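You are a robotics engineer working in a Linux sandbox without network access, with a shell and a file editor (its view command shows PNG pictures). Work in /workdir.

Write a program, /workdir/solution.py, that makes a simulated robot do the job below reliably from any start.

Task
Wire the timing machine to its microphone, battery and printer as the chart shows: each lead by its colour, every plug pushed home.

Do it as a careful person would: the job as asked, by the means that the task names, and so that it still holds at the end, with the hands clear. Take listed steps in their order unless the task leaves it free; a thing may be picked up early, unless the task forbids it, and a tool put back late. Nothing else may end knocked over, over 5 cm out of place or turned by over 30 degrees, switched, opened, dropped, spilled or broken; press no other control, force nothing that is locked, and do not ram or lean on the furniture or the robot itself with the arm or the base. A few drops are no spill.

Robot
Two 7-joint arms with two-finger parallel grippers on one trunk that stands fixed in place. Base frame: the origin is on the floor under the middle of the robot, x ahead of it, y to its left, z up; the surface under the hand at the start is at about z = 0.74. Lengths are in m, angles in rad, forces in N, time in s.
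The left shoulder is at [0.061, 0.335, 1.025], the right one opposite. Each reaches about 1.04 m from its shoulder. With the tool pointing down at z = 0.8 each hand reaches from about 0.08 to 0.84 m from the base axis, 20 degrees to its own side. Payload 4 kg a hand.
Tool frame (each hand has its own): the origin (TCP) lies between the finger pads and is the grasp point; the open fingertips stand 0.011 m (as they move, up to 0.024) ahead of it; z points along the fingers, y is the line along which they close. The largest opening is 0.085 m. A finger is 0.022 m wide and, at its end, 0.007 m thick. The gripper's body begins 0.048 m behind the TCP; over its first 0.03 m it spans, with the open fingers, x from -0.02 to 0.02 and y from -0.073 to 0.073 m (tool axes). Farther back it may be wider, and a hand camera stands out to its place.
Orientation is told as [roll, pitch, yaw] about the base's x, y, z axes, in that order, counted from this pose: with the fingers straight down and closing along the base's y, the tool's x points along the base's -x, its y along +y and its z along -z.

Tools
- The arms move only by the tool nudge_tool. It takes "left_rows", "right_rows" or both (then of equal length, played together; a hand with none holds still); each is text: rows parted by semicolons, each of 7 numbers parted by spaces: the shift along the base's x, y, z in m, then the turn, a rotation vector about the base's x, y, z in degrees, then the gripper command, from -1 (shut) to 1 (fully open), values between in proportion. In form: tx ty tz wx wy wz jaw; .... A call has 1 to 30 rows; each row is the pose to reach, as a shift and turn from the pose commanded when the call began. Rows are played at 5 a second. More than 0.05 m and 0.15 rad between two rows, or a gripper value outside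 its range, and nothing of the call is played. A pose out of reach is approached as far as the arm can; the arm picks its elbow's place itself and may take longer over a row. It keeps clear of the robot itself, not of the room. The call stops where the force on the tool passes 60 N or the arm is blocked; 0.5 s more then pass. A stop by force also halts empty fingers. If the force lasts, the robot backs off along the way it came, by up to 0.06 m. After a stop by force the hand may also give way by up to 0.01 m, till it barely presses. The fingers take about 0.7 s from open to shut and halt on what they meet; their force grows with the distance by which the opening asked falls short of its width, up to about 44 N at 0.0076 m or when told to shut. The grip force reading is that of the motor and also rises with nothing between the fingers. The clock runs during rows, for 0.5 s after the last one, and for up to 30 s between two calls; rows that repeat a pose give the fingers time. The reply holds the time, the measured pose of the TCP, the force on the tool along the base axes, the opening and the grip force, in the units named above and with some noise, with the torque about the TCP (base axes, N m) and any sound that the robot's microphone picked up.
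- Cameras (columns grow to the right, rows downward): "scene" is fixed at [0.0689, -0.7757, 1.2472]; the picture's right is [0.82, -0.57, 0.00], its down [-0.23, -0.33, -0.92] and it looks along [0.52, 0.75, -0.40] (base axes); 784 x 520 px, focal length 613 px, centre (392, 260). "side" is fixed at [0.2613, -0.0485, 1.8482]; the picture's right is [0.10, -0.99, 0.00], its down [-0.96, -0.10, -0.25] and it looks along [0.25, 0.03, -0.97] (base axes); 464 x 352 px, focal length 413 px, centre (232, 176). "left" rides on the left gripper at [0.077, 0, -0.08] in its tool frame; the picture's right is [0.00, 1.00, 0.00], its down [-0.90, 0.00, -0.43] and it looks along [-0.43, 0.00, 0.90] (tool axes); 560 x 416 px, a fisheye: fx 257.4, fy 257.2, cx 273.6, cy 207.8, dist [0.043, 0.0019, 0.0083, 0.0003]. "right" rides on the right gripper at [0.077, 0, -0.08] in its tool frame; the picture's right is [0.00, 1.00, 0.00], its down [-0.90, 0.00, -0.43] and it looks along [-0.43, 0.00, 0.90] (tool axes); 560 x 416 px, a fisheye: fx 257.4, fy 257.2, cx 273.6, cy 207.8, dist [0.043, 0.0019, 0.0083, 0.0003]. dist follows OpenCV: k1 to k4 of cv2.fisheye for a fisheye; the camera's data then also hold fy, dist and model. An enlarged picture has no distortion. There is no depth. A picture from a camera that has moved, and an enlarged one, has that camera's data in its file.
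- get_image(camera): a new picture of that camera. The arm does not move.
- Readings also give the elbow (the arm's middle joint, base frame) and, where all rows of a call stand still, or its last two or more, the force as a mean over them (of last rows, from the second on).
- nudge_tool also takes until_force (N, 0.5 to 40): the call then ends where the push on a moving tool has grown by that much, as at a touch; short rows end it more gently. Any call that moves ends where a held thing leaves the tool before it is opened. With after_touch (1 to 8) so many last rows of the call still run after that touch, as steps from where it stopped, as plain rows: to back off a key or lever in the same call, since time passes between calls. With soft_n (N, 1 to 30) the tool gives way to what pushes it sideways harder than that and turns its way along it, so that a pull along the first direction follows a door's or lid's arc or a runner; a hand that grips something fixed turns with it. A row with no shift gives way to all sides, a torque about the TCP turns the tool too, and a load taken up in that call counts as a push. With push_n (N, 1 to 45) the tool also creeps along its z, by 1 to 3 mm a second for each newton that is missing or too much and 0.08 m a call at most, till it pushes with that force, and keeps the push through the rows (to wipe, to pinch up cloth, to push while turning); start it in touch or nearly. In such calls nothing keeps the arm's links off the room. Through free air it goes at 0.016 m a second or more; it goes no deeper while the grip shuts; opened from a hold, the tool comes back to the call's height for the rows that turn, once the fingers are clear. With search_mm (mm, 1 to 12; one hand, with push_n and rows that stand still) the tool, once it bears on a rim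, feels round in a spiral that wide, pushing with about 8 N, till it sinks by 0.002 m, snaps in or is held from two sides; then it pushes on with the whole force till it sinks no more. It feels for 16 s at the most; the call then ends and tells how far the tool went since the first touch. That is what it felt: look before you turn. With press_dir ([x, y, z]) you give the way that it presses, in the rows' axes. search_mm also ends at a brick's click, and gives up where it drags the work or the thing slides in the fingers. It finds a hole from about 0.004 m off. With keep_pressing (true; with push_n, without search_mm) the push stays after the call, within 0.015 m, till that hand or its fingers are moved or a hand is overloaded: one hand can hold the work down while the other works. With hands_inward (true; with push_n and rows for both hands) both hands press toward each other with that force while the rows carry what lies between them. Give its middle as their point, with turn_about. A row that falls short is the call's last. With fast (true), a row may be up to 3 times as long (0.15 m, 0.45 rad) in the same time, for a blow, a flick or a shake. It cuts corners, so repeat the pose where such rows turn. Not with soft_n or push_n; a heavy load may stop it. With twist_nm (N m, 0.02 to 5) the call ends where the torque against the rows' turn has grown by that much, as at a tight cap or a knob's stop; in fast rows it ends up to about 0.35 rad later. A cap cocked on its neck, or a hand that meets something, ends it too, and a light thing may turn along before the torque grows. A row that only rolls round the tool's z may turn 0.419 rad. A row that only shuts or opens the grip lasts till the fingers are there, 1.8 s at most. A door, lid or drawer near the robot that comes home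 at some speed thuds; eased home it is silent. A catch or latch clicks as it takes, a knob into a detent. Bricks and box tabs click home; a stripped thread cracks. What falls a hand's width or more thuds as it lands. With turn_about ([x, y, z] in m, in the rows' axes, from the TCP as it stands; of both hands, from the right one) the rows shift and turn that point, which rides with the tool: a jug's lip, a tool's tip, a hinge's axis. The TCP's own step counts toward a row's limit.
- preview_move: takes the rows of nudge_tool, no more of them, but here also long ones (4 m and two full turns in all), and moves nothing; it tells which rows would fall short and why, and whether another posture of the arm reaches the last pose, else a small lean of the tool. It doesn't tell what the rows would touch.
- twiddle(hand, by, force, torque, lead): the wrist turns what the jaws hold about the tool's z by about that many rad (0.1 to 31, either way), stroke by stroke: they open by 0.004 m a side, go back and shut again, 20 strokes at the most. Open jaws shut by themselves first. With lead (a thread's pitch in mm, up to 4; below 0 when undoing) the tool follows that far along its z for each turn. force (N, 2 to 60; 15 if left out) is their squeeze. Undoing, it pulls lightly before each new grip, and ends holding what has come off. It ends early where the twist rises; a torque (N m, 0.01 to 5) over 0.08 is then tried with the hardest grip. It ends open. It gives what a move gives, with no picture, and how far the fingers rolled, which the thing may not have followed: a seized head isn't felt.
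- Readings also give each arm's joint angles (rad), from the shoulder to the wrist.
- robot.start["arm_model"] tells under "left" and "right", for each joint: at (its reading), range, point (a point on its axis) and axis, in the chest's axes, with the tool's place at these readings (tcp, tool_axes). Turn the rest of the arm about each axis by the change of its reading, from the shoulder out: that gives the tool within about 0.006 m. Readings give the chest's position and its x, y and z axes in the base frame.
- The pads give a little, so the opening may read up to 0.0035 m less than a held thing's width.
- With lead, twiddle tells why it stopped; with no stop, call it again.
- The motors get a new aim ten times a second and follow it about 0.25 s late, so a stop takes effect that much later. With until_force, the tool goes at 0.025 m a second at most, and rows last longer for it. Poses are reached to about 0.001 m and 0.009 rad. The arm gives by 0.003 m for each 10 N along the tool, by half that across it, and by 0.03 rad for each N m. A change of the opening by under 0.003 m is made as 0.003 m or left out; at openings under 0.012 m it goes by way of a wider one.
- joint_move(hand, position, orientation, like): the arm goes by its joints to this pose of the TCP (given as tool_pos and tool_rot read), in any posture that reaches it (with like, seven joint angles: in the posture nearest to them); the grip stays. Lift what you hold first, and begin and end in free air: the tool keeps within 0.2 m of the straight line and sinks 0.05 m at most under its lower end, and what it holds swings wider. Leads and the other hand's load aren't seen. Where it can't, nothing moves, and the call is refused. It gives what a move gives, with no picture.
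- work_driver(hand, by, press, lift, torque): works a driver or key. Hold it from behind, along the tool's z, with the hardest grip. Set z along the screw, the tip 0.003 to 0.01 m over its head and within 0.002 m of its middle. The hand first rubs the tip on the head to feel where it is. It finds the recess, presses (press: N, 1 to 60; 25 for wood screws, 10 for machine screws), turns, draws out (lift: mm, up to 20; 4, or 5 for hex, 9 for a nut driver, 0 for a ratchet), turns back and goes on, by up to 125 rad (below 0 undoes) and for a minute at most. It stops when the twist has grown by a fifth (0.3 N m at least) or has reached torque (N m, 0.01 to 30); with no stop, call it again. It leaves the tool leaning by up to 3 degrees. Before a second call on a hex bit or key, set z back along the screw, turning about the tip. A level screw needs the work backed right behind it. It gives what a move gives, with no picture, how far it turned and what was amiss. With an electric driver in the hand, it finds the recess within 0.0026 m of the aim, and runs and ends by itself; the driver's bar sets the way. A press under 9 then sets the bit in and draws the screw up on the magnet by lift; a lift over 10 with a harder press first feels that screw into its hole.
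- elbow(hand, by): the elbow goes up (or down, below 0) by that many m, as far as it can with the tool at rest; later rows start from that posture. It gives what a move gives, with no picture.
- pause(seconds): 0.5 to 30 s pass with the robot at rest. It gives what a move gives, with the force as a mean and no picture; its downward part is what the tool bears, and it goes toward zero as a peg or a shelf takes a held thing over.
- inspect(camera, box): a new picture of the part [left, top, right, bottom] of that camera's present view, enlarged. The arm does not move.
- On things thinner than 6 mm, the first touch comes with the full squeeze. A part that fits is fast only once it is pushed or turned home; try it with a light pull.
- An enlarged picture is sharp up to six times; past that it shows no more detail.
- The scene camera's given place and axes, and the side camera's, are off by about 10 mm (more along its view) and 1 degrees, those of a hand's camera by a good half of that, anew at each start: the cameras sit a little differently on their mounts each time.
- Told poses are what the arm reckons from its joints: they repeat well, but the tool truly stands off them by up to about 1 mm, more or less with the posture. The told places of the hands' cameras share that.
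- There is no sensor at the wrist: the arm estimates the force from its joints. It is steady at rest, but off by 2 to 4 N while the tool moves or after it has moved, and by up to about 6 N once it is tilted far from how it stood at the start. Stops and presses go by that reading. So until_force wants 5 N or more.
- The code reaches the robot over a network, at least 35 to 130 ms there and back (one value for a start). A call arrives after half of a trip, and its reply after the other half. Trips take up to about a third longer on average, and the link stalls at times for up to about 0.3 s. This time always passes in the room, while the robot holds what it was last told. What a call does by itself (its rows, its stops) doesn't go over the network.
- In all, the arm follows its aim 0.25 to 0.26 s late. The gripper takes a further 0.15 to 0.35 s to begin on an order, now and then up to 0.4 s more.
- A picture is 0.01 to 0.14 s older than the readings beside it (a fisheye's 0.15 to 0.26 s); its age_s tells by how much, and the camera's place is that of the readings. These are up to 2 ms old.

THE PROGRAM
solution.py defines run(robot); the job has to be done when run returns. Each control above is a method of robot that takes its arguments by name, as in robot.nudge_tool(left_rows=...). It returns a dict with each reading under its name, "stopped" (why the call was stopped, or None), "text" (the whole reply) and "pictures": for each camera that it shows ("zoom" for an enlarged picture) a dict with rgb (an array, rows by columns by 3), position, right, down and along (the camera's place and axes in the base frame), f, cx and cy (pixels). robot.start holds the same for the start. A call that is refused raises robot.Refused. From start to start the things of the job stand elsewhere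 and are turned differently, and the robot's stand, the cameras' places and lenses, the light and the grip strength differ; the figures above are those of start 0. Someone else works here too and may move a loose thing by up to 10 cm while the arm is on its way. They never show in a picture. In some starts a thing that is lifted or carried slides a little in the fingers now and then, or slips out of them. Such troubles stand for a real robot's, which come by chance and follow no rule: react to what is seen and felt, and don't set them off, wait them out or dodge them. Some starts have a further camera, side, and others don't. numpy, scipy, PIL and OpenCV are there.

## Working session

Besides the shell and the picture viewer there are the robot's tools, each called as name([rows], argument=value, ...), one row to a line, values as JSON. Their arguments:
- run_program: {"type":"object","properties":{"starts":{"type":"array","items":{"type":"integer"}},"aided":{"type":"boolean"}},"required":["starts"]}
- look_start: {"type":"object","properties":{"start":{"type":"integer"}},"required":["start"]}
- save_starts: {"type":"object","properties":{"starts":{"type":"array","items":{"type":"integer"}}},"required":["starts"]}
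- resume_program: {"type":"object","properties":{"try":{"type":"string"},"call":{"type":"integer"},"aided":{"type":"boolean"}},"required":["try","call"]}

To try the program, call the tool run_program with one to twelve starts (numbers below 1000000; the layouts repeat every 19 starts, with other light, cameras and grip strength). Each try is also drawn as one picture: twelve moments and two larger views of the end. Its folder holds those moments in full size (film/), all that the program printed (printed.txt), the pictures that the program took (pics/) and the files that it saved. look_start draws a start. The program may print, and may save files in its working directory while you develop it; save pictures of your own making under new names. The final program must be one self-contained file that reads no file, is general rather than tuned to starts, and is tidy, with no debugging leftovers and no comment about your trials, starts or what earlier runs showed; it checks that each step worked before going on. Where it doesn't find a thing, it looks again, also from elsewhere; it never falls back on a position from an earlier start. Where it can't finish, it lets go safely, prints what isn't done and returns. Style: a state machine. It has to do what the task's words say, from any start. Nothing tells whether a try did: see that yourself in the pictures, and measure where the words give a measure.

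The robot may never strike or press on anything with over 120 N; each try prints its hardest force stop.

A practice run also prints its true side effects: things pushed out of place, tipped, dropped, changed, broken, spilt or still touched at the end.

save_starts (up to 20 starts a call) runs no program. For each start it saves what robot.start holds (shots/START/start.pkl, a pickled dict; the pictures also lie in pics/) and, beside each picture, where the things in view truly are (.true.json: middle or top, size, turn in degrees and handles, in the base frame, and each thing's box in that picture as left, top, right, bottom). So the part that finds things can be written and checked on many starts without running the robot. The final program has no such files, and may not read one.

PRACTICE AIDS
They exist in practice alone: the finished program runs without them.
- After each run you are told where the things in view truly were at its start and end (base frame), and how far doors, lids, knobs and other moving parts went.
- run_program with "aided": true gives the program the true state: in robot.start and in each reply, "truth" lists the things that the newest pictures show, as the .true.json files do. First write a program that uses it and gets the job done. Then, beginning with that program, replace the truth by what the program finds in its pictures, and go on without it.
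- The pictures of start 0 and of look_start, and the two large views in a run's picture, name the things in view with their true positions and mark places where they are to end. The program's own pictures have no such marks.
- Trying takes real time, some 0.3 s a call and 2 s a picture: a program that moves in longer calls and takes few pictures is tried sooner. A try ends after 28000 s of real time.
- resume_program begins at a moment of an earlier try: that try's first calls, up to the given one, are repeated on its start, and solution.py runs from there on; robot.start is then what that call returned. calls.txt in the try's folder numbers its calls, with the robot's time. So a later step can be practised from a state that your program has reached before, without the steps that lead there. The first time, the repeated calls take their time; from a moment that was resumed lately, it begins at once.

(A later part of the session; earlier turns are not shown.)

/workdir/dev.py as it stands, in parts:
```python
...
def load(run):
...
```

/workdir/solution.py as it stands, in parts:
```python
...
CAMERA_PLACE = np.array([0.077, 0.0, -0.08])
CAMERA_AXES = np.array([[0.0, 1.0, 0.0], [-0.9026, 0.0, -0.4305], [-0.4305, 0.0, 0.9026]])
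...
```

View /workdir/runs/033_start112/film.png

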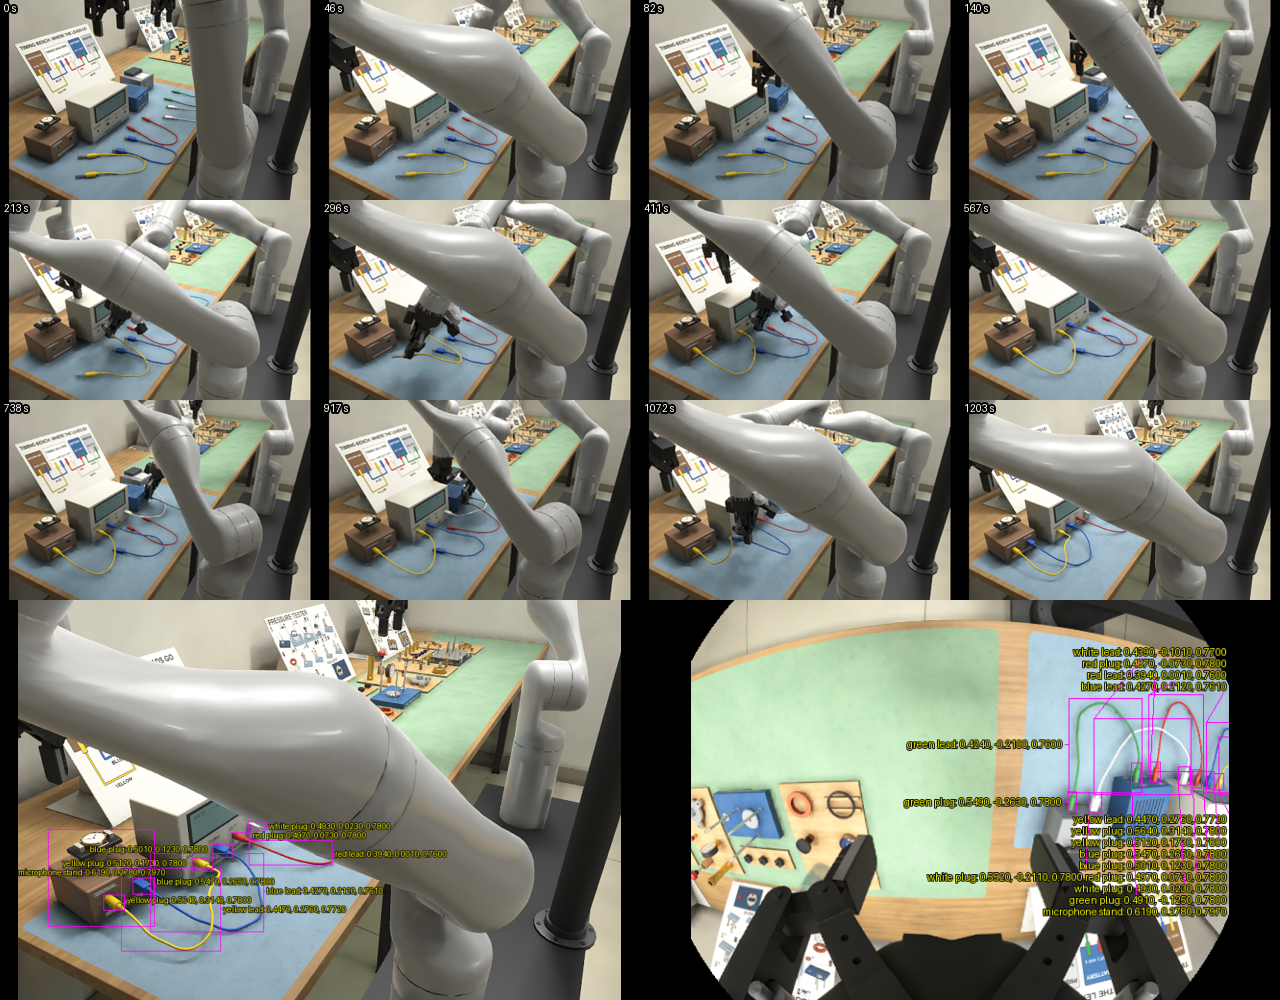

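```bash
cd /workdir && cat > t61.py <<'EOF'
import glob,json,cv2,numpy as np
from solution import CAMERA_AXES,CAMERA_PLACE
rows=[]
for run in sorted(glob.glob('runs/033_*')):
    fs=sorted(glob.glob(run+'/pics/*_zoom.json'),key=lambda f:int(f.split('/')[-1].split('_')[0]))
    calls=[l.split() for l in open(run+'/calls.txt')]
    ins=[int(c[0]) for c in calls if c[3]=='inspect']
    assert len(ins)==len(fs),(len(ins),len(fs))
    ev=[]
    for f,c in zip(fs,ins):
        j=json.load(open(f))
        # the camera's height tells a look at a held plug on the table from the others
        ev.append((c,j['position'][2],f))
    low=[(c,round(z,3),f.split('/')[-1][:3]) for c,z,f in ev if z<0.90]
    print(run[5:],'pauses',sum(c[3]=='pause' for c in calls),'low looks',len(low))
    print('   ',' '.join(f'{c}:{z}' for c,z,_ in low))
EOF
python3 t61.py; cat runs/033_start112/pics/742_zoom.json | head -c 600
```

```text
033_start111 pauses 10 low looks 31
    84:0.816 89:0.791 99:0.817 138:0.841 143:0.816 153:0.85 191:0.841 196:0.814 206:0.848 245:0.816 250:0.789 260:0.816 297:0.817 302:0.792 312:0.817 355:0.817 360:0.792 370:0.816 414:0.83 419:0.803 429:0.834 466:0.816 481:0.816 486:0.79 498:0.82 533:0.831 538:0.816 548:0.837 583:0.817 588:0.79 598:0.818
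033_start112 pauses 10 low looks 30
    107:0.828 112:0.803 122:0.832 166:0.828 171:0.802 181:0.831 225:0.841 230:0.814 240:0.848 278:0.842 283:0.818 295:0.851 333:0.84 338:0.818 348:0.85 385:0.842 390:0.815 400:0.847 440:0.83 445:0.8 455:0.83 495:0.84 500:0.813 510:0.847 545:0.841 550:0.813 560:0.845 620:0.815 625:0.788 635:0.817
033_start113 pauses 10 low looks 30
    103:0.829 108:0.802 119:0.834 157:0.845 162:0.818 172:0.853 211:0.841 216:0.816 235:0.848 281:0.842 286:0.815 296:0.847 333:0.831 338:0.804 348:0.832 389:0.83 394:0.803 404:0.837 445:0.841 450:0.813 460:0.846 495:0.828 500:0.802 510:0.831 576:0.841 581:0.814 591:0.846 649:0.844 654:0.834 666:0.855
033_start114 pauses 10 low looks 30
    86:0.829 91:0.803 101:0.832 140:0.842 145:0.816 156:0.846 198:0.816 203:0.788 213:0.818 255:0.828 260:0.803 270:0.835 307:0.842 312:0.814 322:0.848 361:0.841 366:0.815 376:0.848 423:0.817 428:0.782 438:0.812 474:0.841 479:0.814 490:0.847 580:0.83 585:0.809 595:0.835 652:0.816 657:0.794 667:0.815
033_start115 pauses 10 low looks 30
    88:0.843 93:0.815 103:0.848 140:0.84 145:0.813 155:0.847 189:0.849 194:0.822 205:0.856 254:0.83 259:0.803 269:0.835 308:0.84 313:0.813 324:0.848 363:0.841 368:0.82 378:0.852 415:0.842 420:0.818 430:0.853 473:0.828 478:0.801 488:0.832 558:0.83 563:0.808 573:0.833 640:0.841 645:0.813 655:0.847
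033_start116 pauses 10 low looks 30
    84:0.844 89:0.816 99:0.85 137:0.841 142:0.813 152:0.846 189:0.843 194:0.817 204:0.851 243:0.841 248:0.819 258:0.852 293:0.841 298:0.819 308:0.852 346:0.843 351:0.826 361:0.852 395:0.844 400:0.817 410:0.849 466:0.849 471:0.823 482:0.859 562:0.85 567:0.824 578:0.855 619:0.852 624:0.83 634:0.859
033_start117 pauses 10 low looks 30
    80:0.842 85:0.813 95:0.847 129:0.842 134:0.814 144:0.847 183:0.842 188:0.817 198:0.851 235:0.829 240:0.804 250:0.838 290:0.829 295:0.801 305:0.834 346:0.842 351:0.817 361:0.847 396:0.841 401:0.82 412:0.848 457:0.815 462:0.789 472:0.819 513:0.815 518:0.789 529:0.818 595:0.841 600:0.815 611:0.845
033_start118 pauses 10 low looks 30
    84:0.842 89:0.816 99:0.849 135:0.842 140:0.818 150:0.846 189:0.816 194:0.791 204:0.807 248:0.829 253:0.803 264:0.834 303:0.842 308:0.816 318:0.85 358:0.816 363:0.791 373:0.818 414:0.828 419:0.804 429:0.836 469:0.842 474:0.819 484:0.853 521:0.829 526:0.801 536:0.832 578:0.842 583:0.814 593:0.848
033_start119 pauses 10 low looks 30
    92:0.828 97:0.801 107:0.834 144:0.83 149:0.805 159:0.838 196:0.84 201:0.812 211:0.845 248:0.83 253:0.803 263:0.833 303:0.843 308:0.815 318:0.848 354:0.843 359:0.815 370:0.849 403:0.817 408:0.79 418:0.819 459:0.828 464:0.801 475:0.834 511:0.828 516:0.8 527:0.829 573:0.84 578:0.818 588:0.844
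033_start120 pauses 10 low looks 30
    88:0.843 93:0.818 104:0.852 142:0.842 147:0.814 158:0.846 192:0.83 197:0.803 207:0.832 246:0.83 251:0.805 261:0.833 304:0.841 309:0.814 319:0.846 354:0.84 359:0.813 369:0.844 438:0.841 443:0.826 453:0.849 489:0.839 494:0.813 504:0.846 563:0.83 568:0.812 578:0.838 620:0.841 625:0.815 635:0.847
033_start121 pauses 10 low looks 30
    101:0.843 106:0.818 118:0.852 153:0.843 158:0.824 168:0.864 204:0.842 209:0.815 219:0.847 261:0.843 266:0.817 276:0.849 312:0.842 317:0.815 327:0.849 368:0.842 373:0.816 383:0.85 419:0.83 424:0.805 434:0.833 491:0.842 496:0.815 506:0.85 547:0.816 552:0.79 562:0.819 604:0.83 609:0.806 619:0.83
033_start122 pauses 10 low looks 30
    86:0.83 91:0.803 101:0.833 148:0.842 153:0.816 163:0.846 207:0.841 212:0.815 222:0.847 258:0.841 263:0.814 273:0.847 311:0.842 316:0.819 326:0.852 361:0.816 366:0.79 376:0.82 420:0.841 425:0.814 435:0.847 477:0.815 482:0.789 492:0.817 554:0.842 559:0.815 569:0.848 626:0.829 631:0.806 641:0.836
{"position": [0.3822, -0.2287, 0.9779], "right": [0.0551, 0.9985, 0.0042], "down": [0.6964, -0.0415, 0.7165], "along": [0.7155, -0.0366, -0.6976], "f": 2089.1, "cx": 495.8, "cy": 539.3, "age_s": 0.206}
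```

```bash
cd /workdir && cat > t62.py <<'EOF'
import glob,cv2,numpy as np
runs=sorted(glob.glob('runs/033_*'))
for k,part in enumerate((runs[:6],runs[6:])):
    rows=[]
    for run in part:
        fs=sorted(glob.glob(run+'/pics/*_zoom.png'),key=lambda f:int(f.split('/')[-1].split('_')[0]))[-14:]
        ims=[cv2.resize(cv2.imread(fs[i]),(400,230),interpolation=cv2.INTER_AREA) for i in (0,3,8,11)]
        cv2.putText(ims[0],run[-3:],(4,22),0,0.7,(255,0,255),2)
        rows.append(np.hstack(ims))
    cv2.imwrite(f'v/end{k}.png',np.vstack(rows))
EOF
python3 t62.py
```

```text
(no output)
```

View /workdir/v/end0.png

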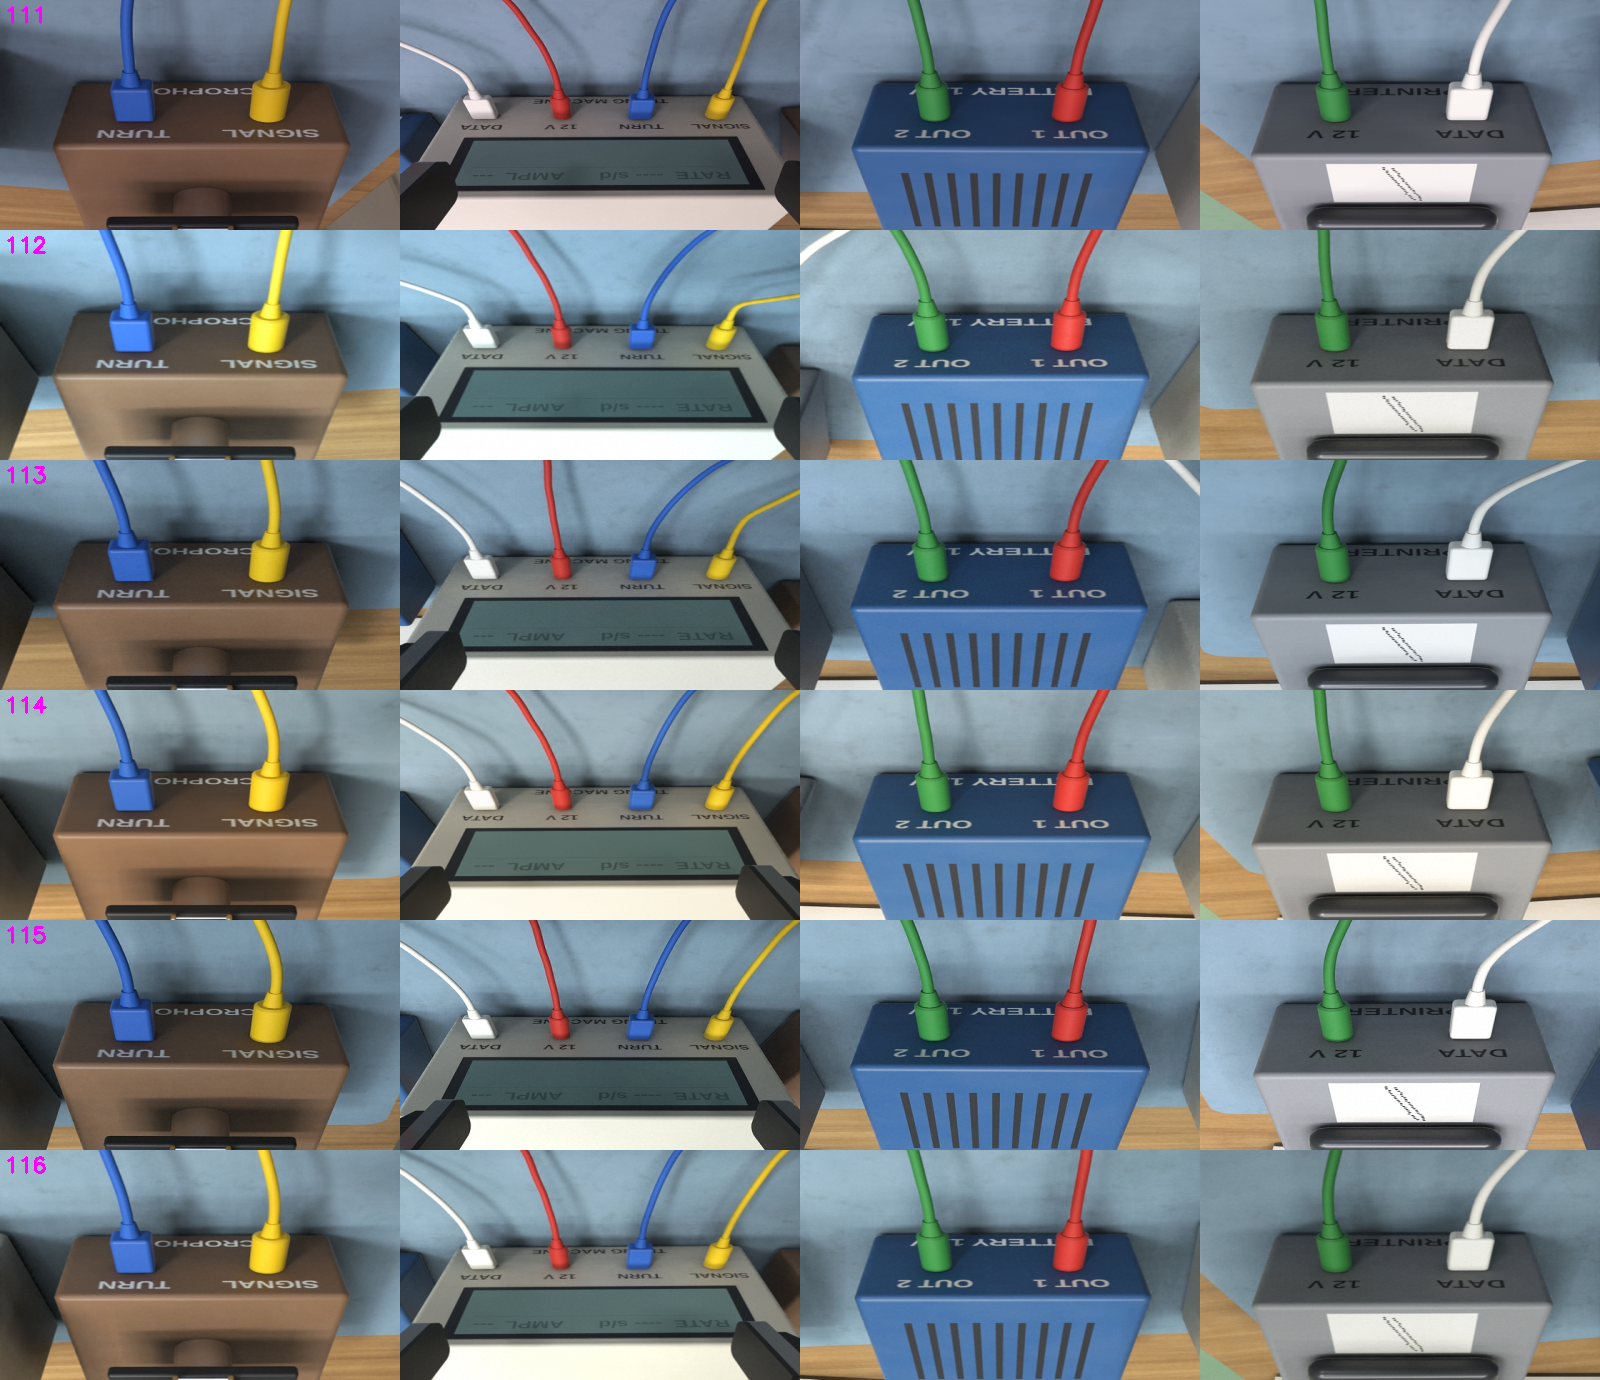

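View /workdir/v/end1.png

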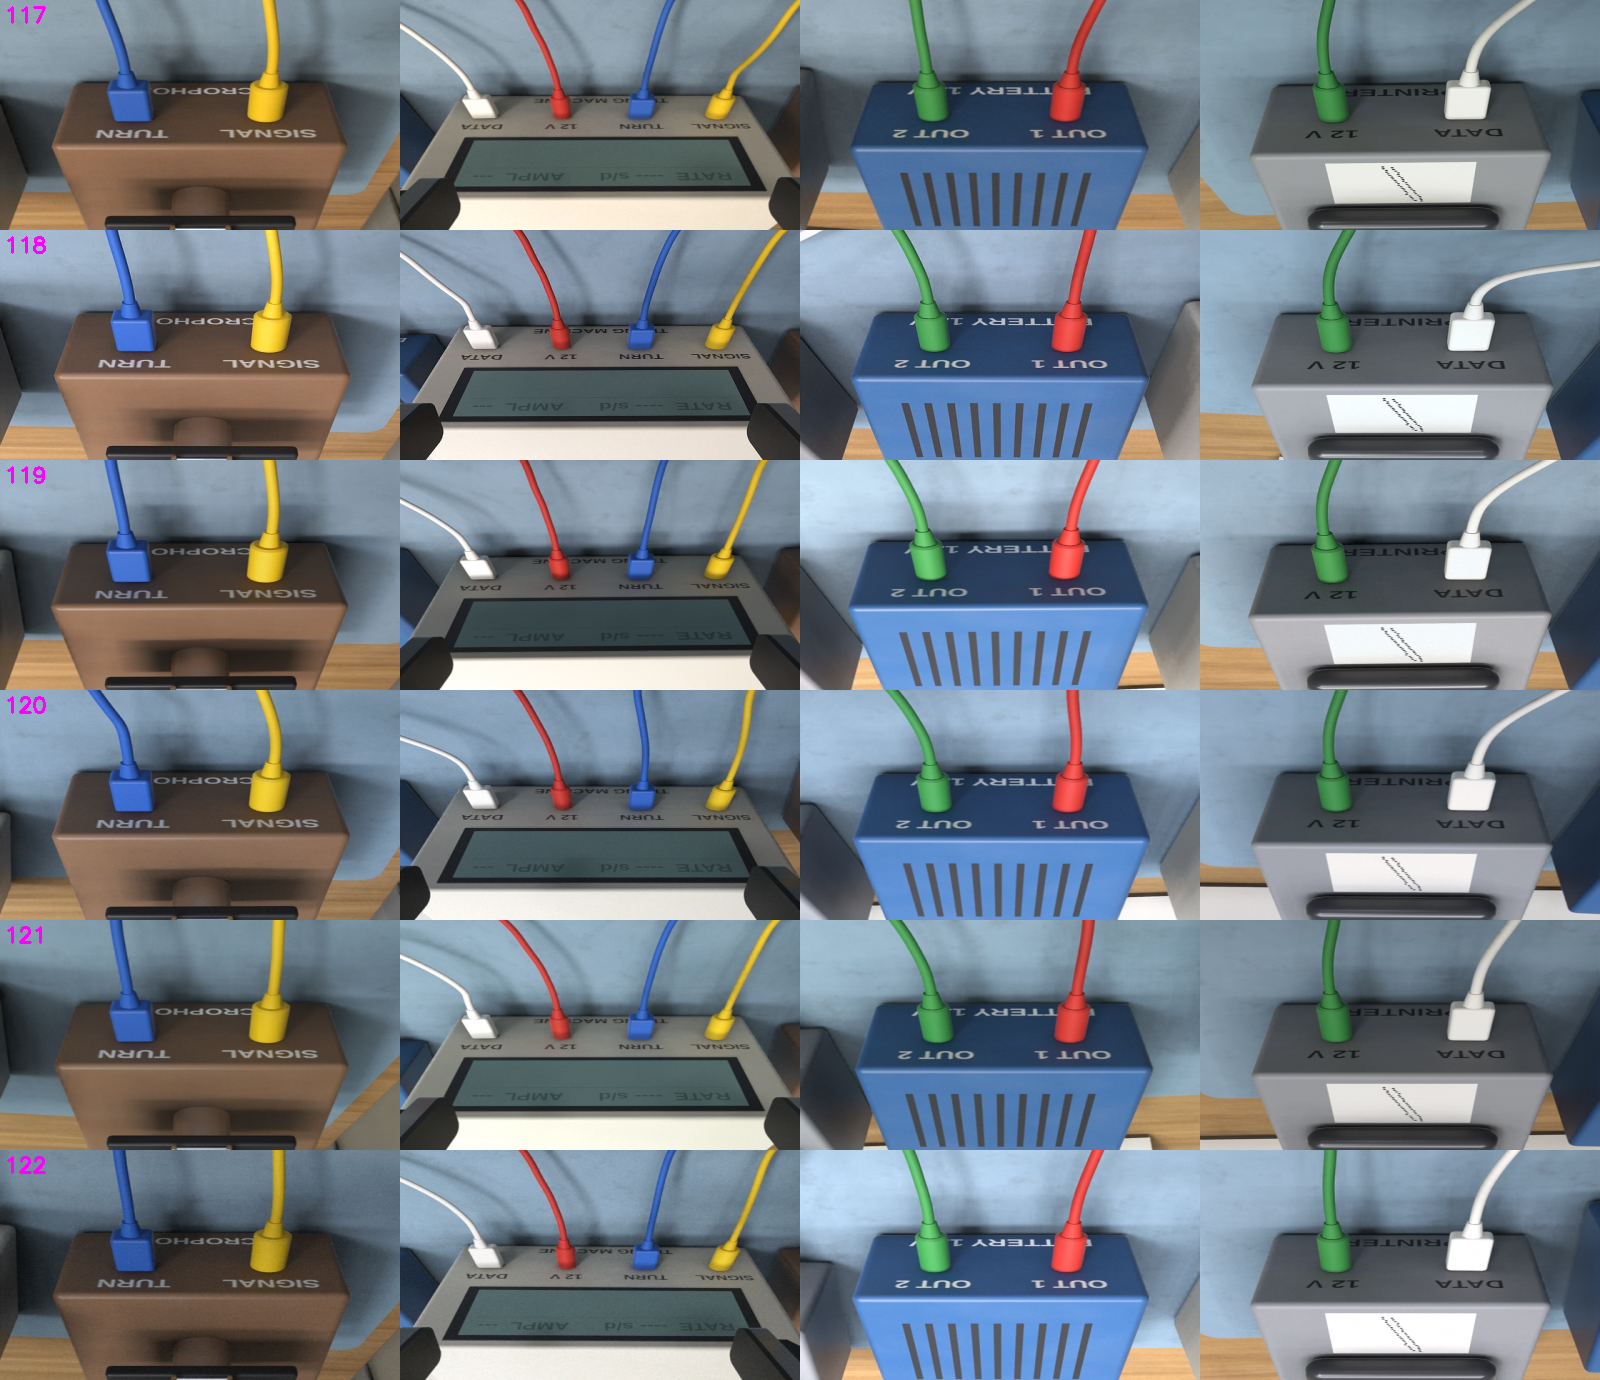

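```bash
cd /workdir && sed -n 462,488p runs/033_start111/calls.txt; cat > t63.py <<'EOF'
import glob,cv2,numpy as np
run='runs/033_start111'
fs=sorted(glob.glob(run+'/pics/*_zoom.png'),key=lambda f:int(f.split('/')[-1].split('_')[0]))
ins=[int(l.split()[0]) for l in open(run+'/calls.txt') if l.split()[3]=='inspect']
ims=[]
for f,c in zip(fs,ins):
    if 458<=c<=486:
        im=cv2.resize(cv2.imread(f),(380,380)); cv2.putText(im,str(c),(4,22),0,0.7,(255,0,255),2); ims.append(im)
while len(ims)%4: ims.append(ims[0]*0)
cv2.imwrite('v/a.png',np.vstack([np.hstack(ims[i:i+4]) for i in range(0,len(ims),4)]))
EOF
python3 t63.py; cmp solution.py runs/033_start111/solution.py && echo "solution.py is the tested file"
```

```text
462 800.1 s preview_move
463 802.2 s nudge_tool
464 803.8 s nudge_tool
465 805.4 s nudge_tool
466 805.5 s inspect
467 806.8 s nudge_tool
468 808.8 s nudge_tool
469 810.7 s nudge_tool
470 817.8 s nudge_tool
471 819.6 s nudge_tool
472 821.8 s nudge_tool
473 821.9 s inspect
474 823.9 s nudge_tool
475 824.0 s inspect
476 824.8 s inspect
477 825.0 s preview_move
478 826.8 s nudge_tool
479 828.4 s nudge_tool
480 830.1 s nudge_tool
481 830.2 s inspect
482 831.5 s nudge_tool
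483 833.5 s nudge_tool
484 835.5 s nudge_tool
485 837.1 s nudge_tool
486 837.3 s inspect
487 841.2 s nudge_tool
488 843.1 s nudge_tool
solution.py is the tested file
```

View /workdir/v/a.png

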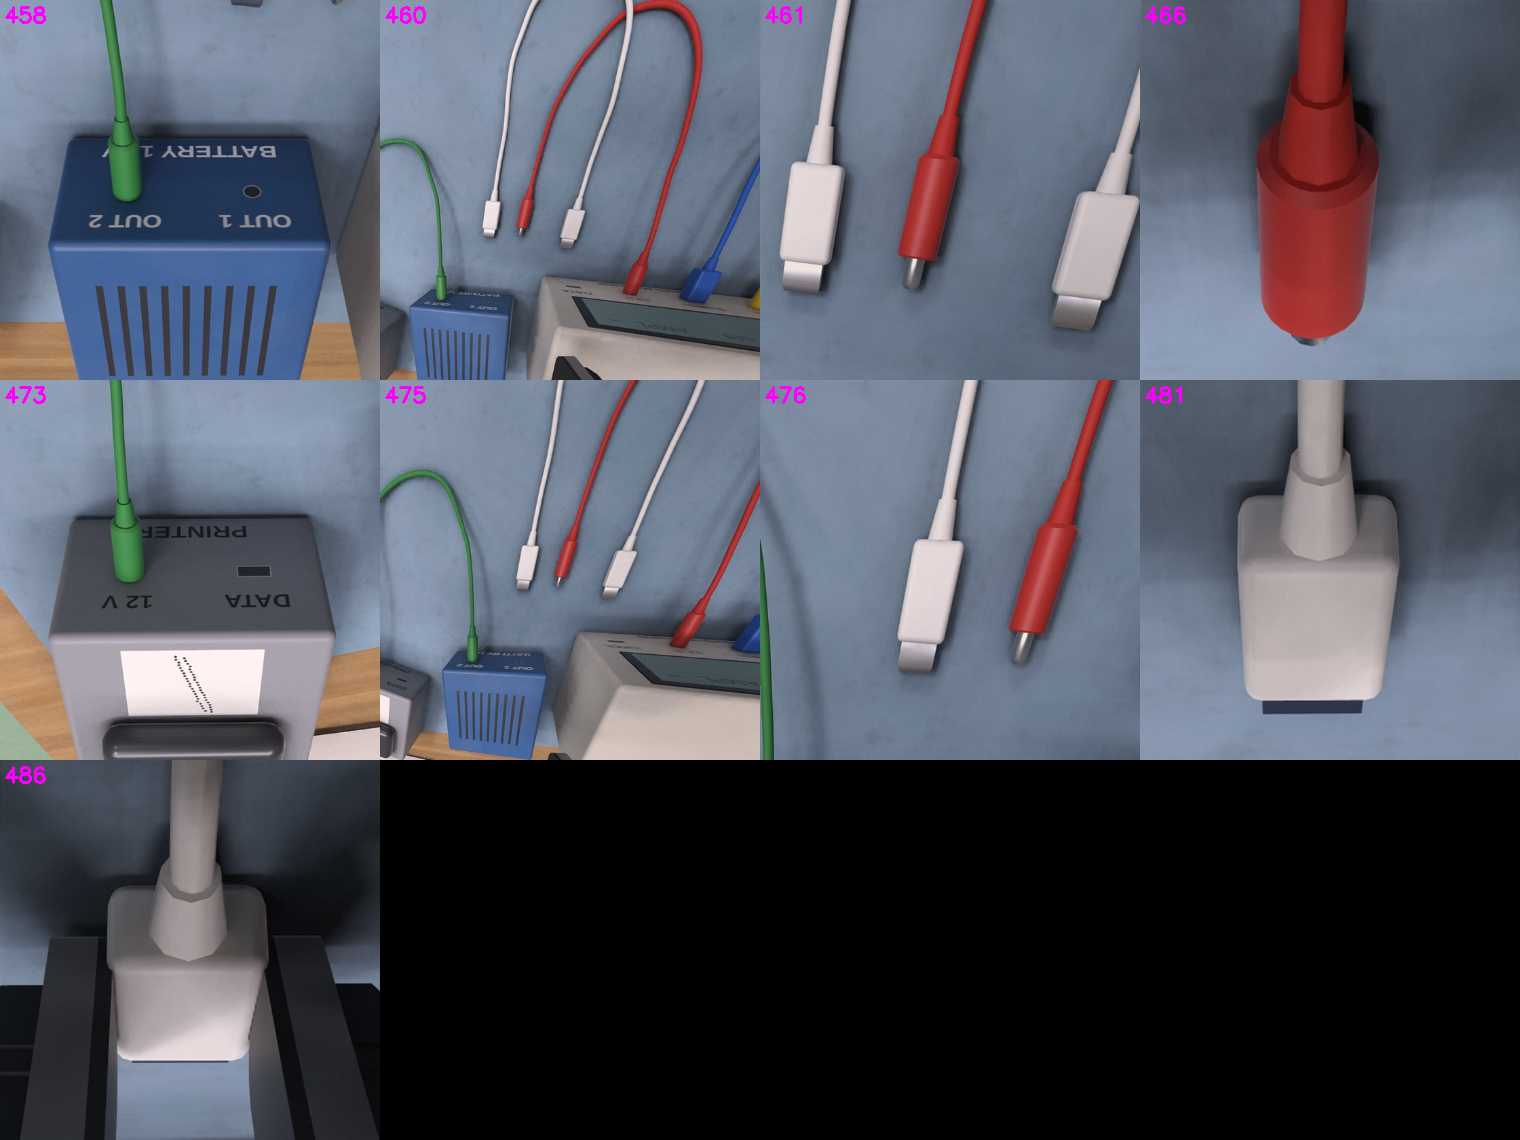

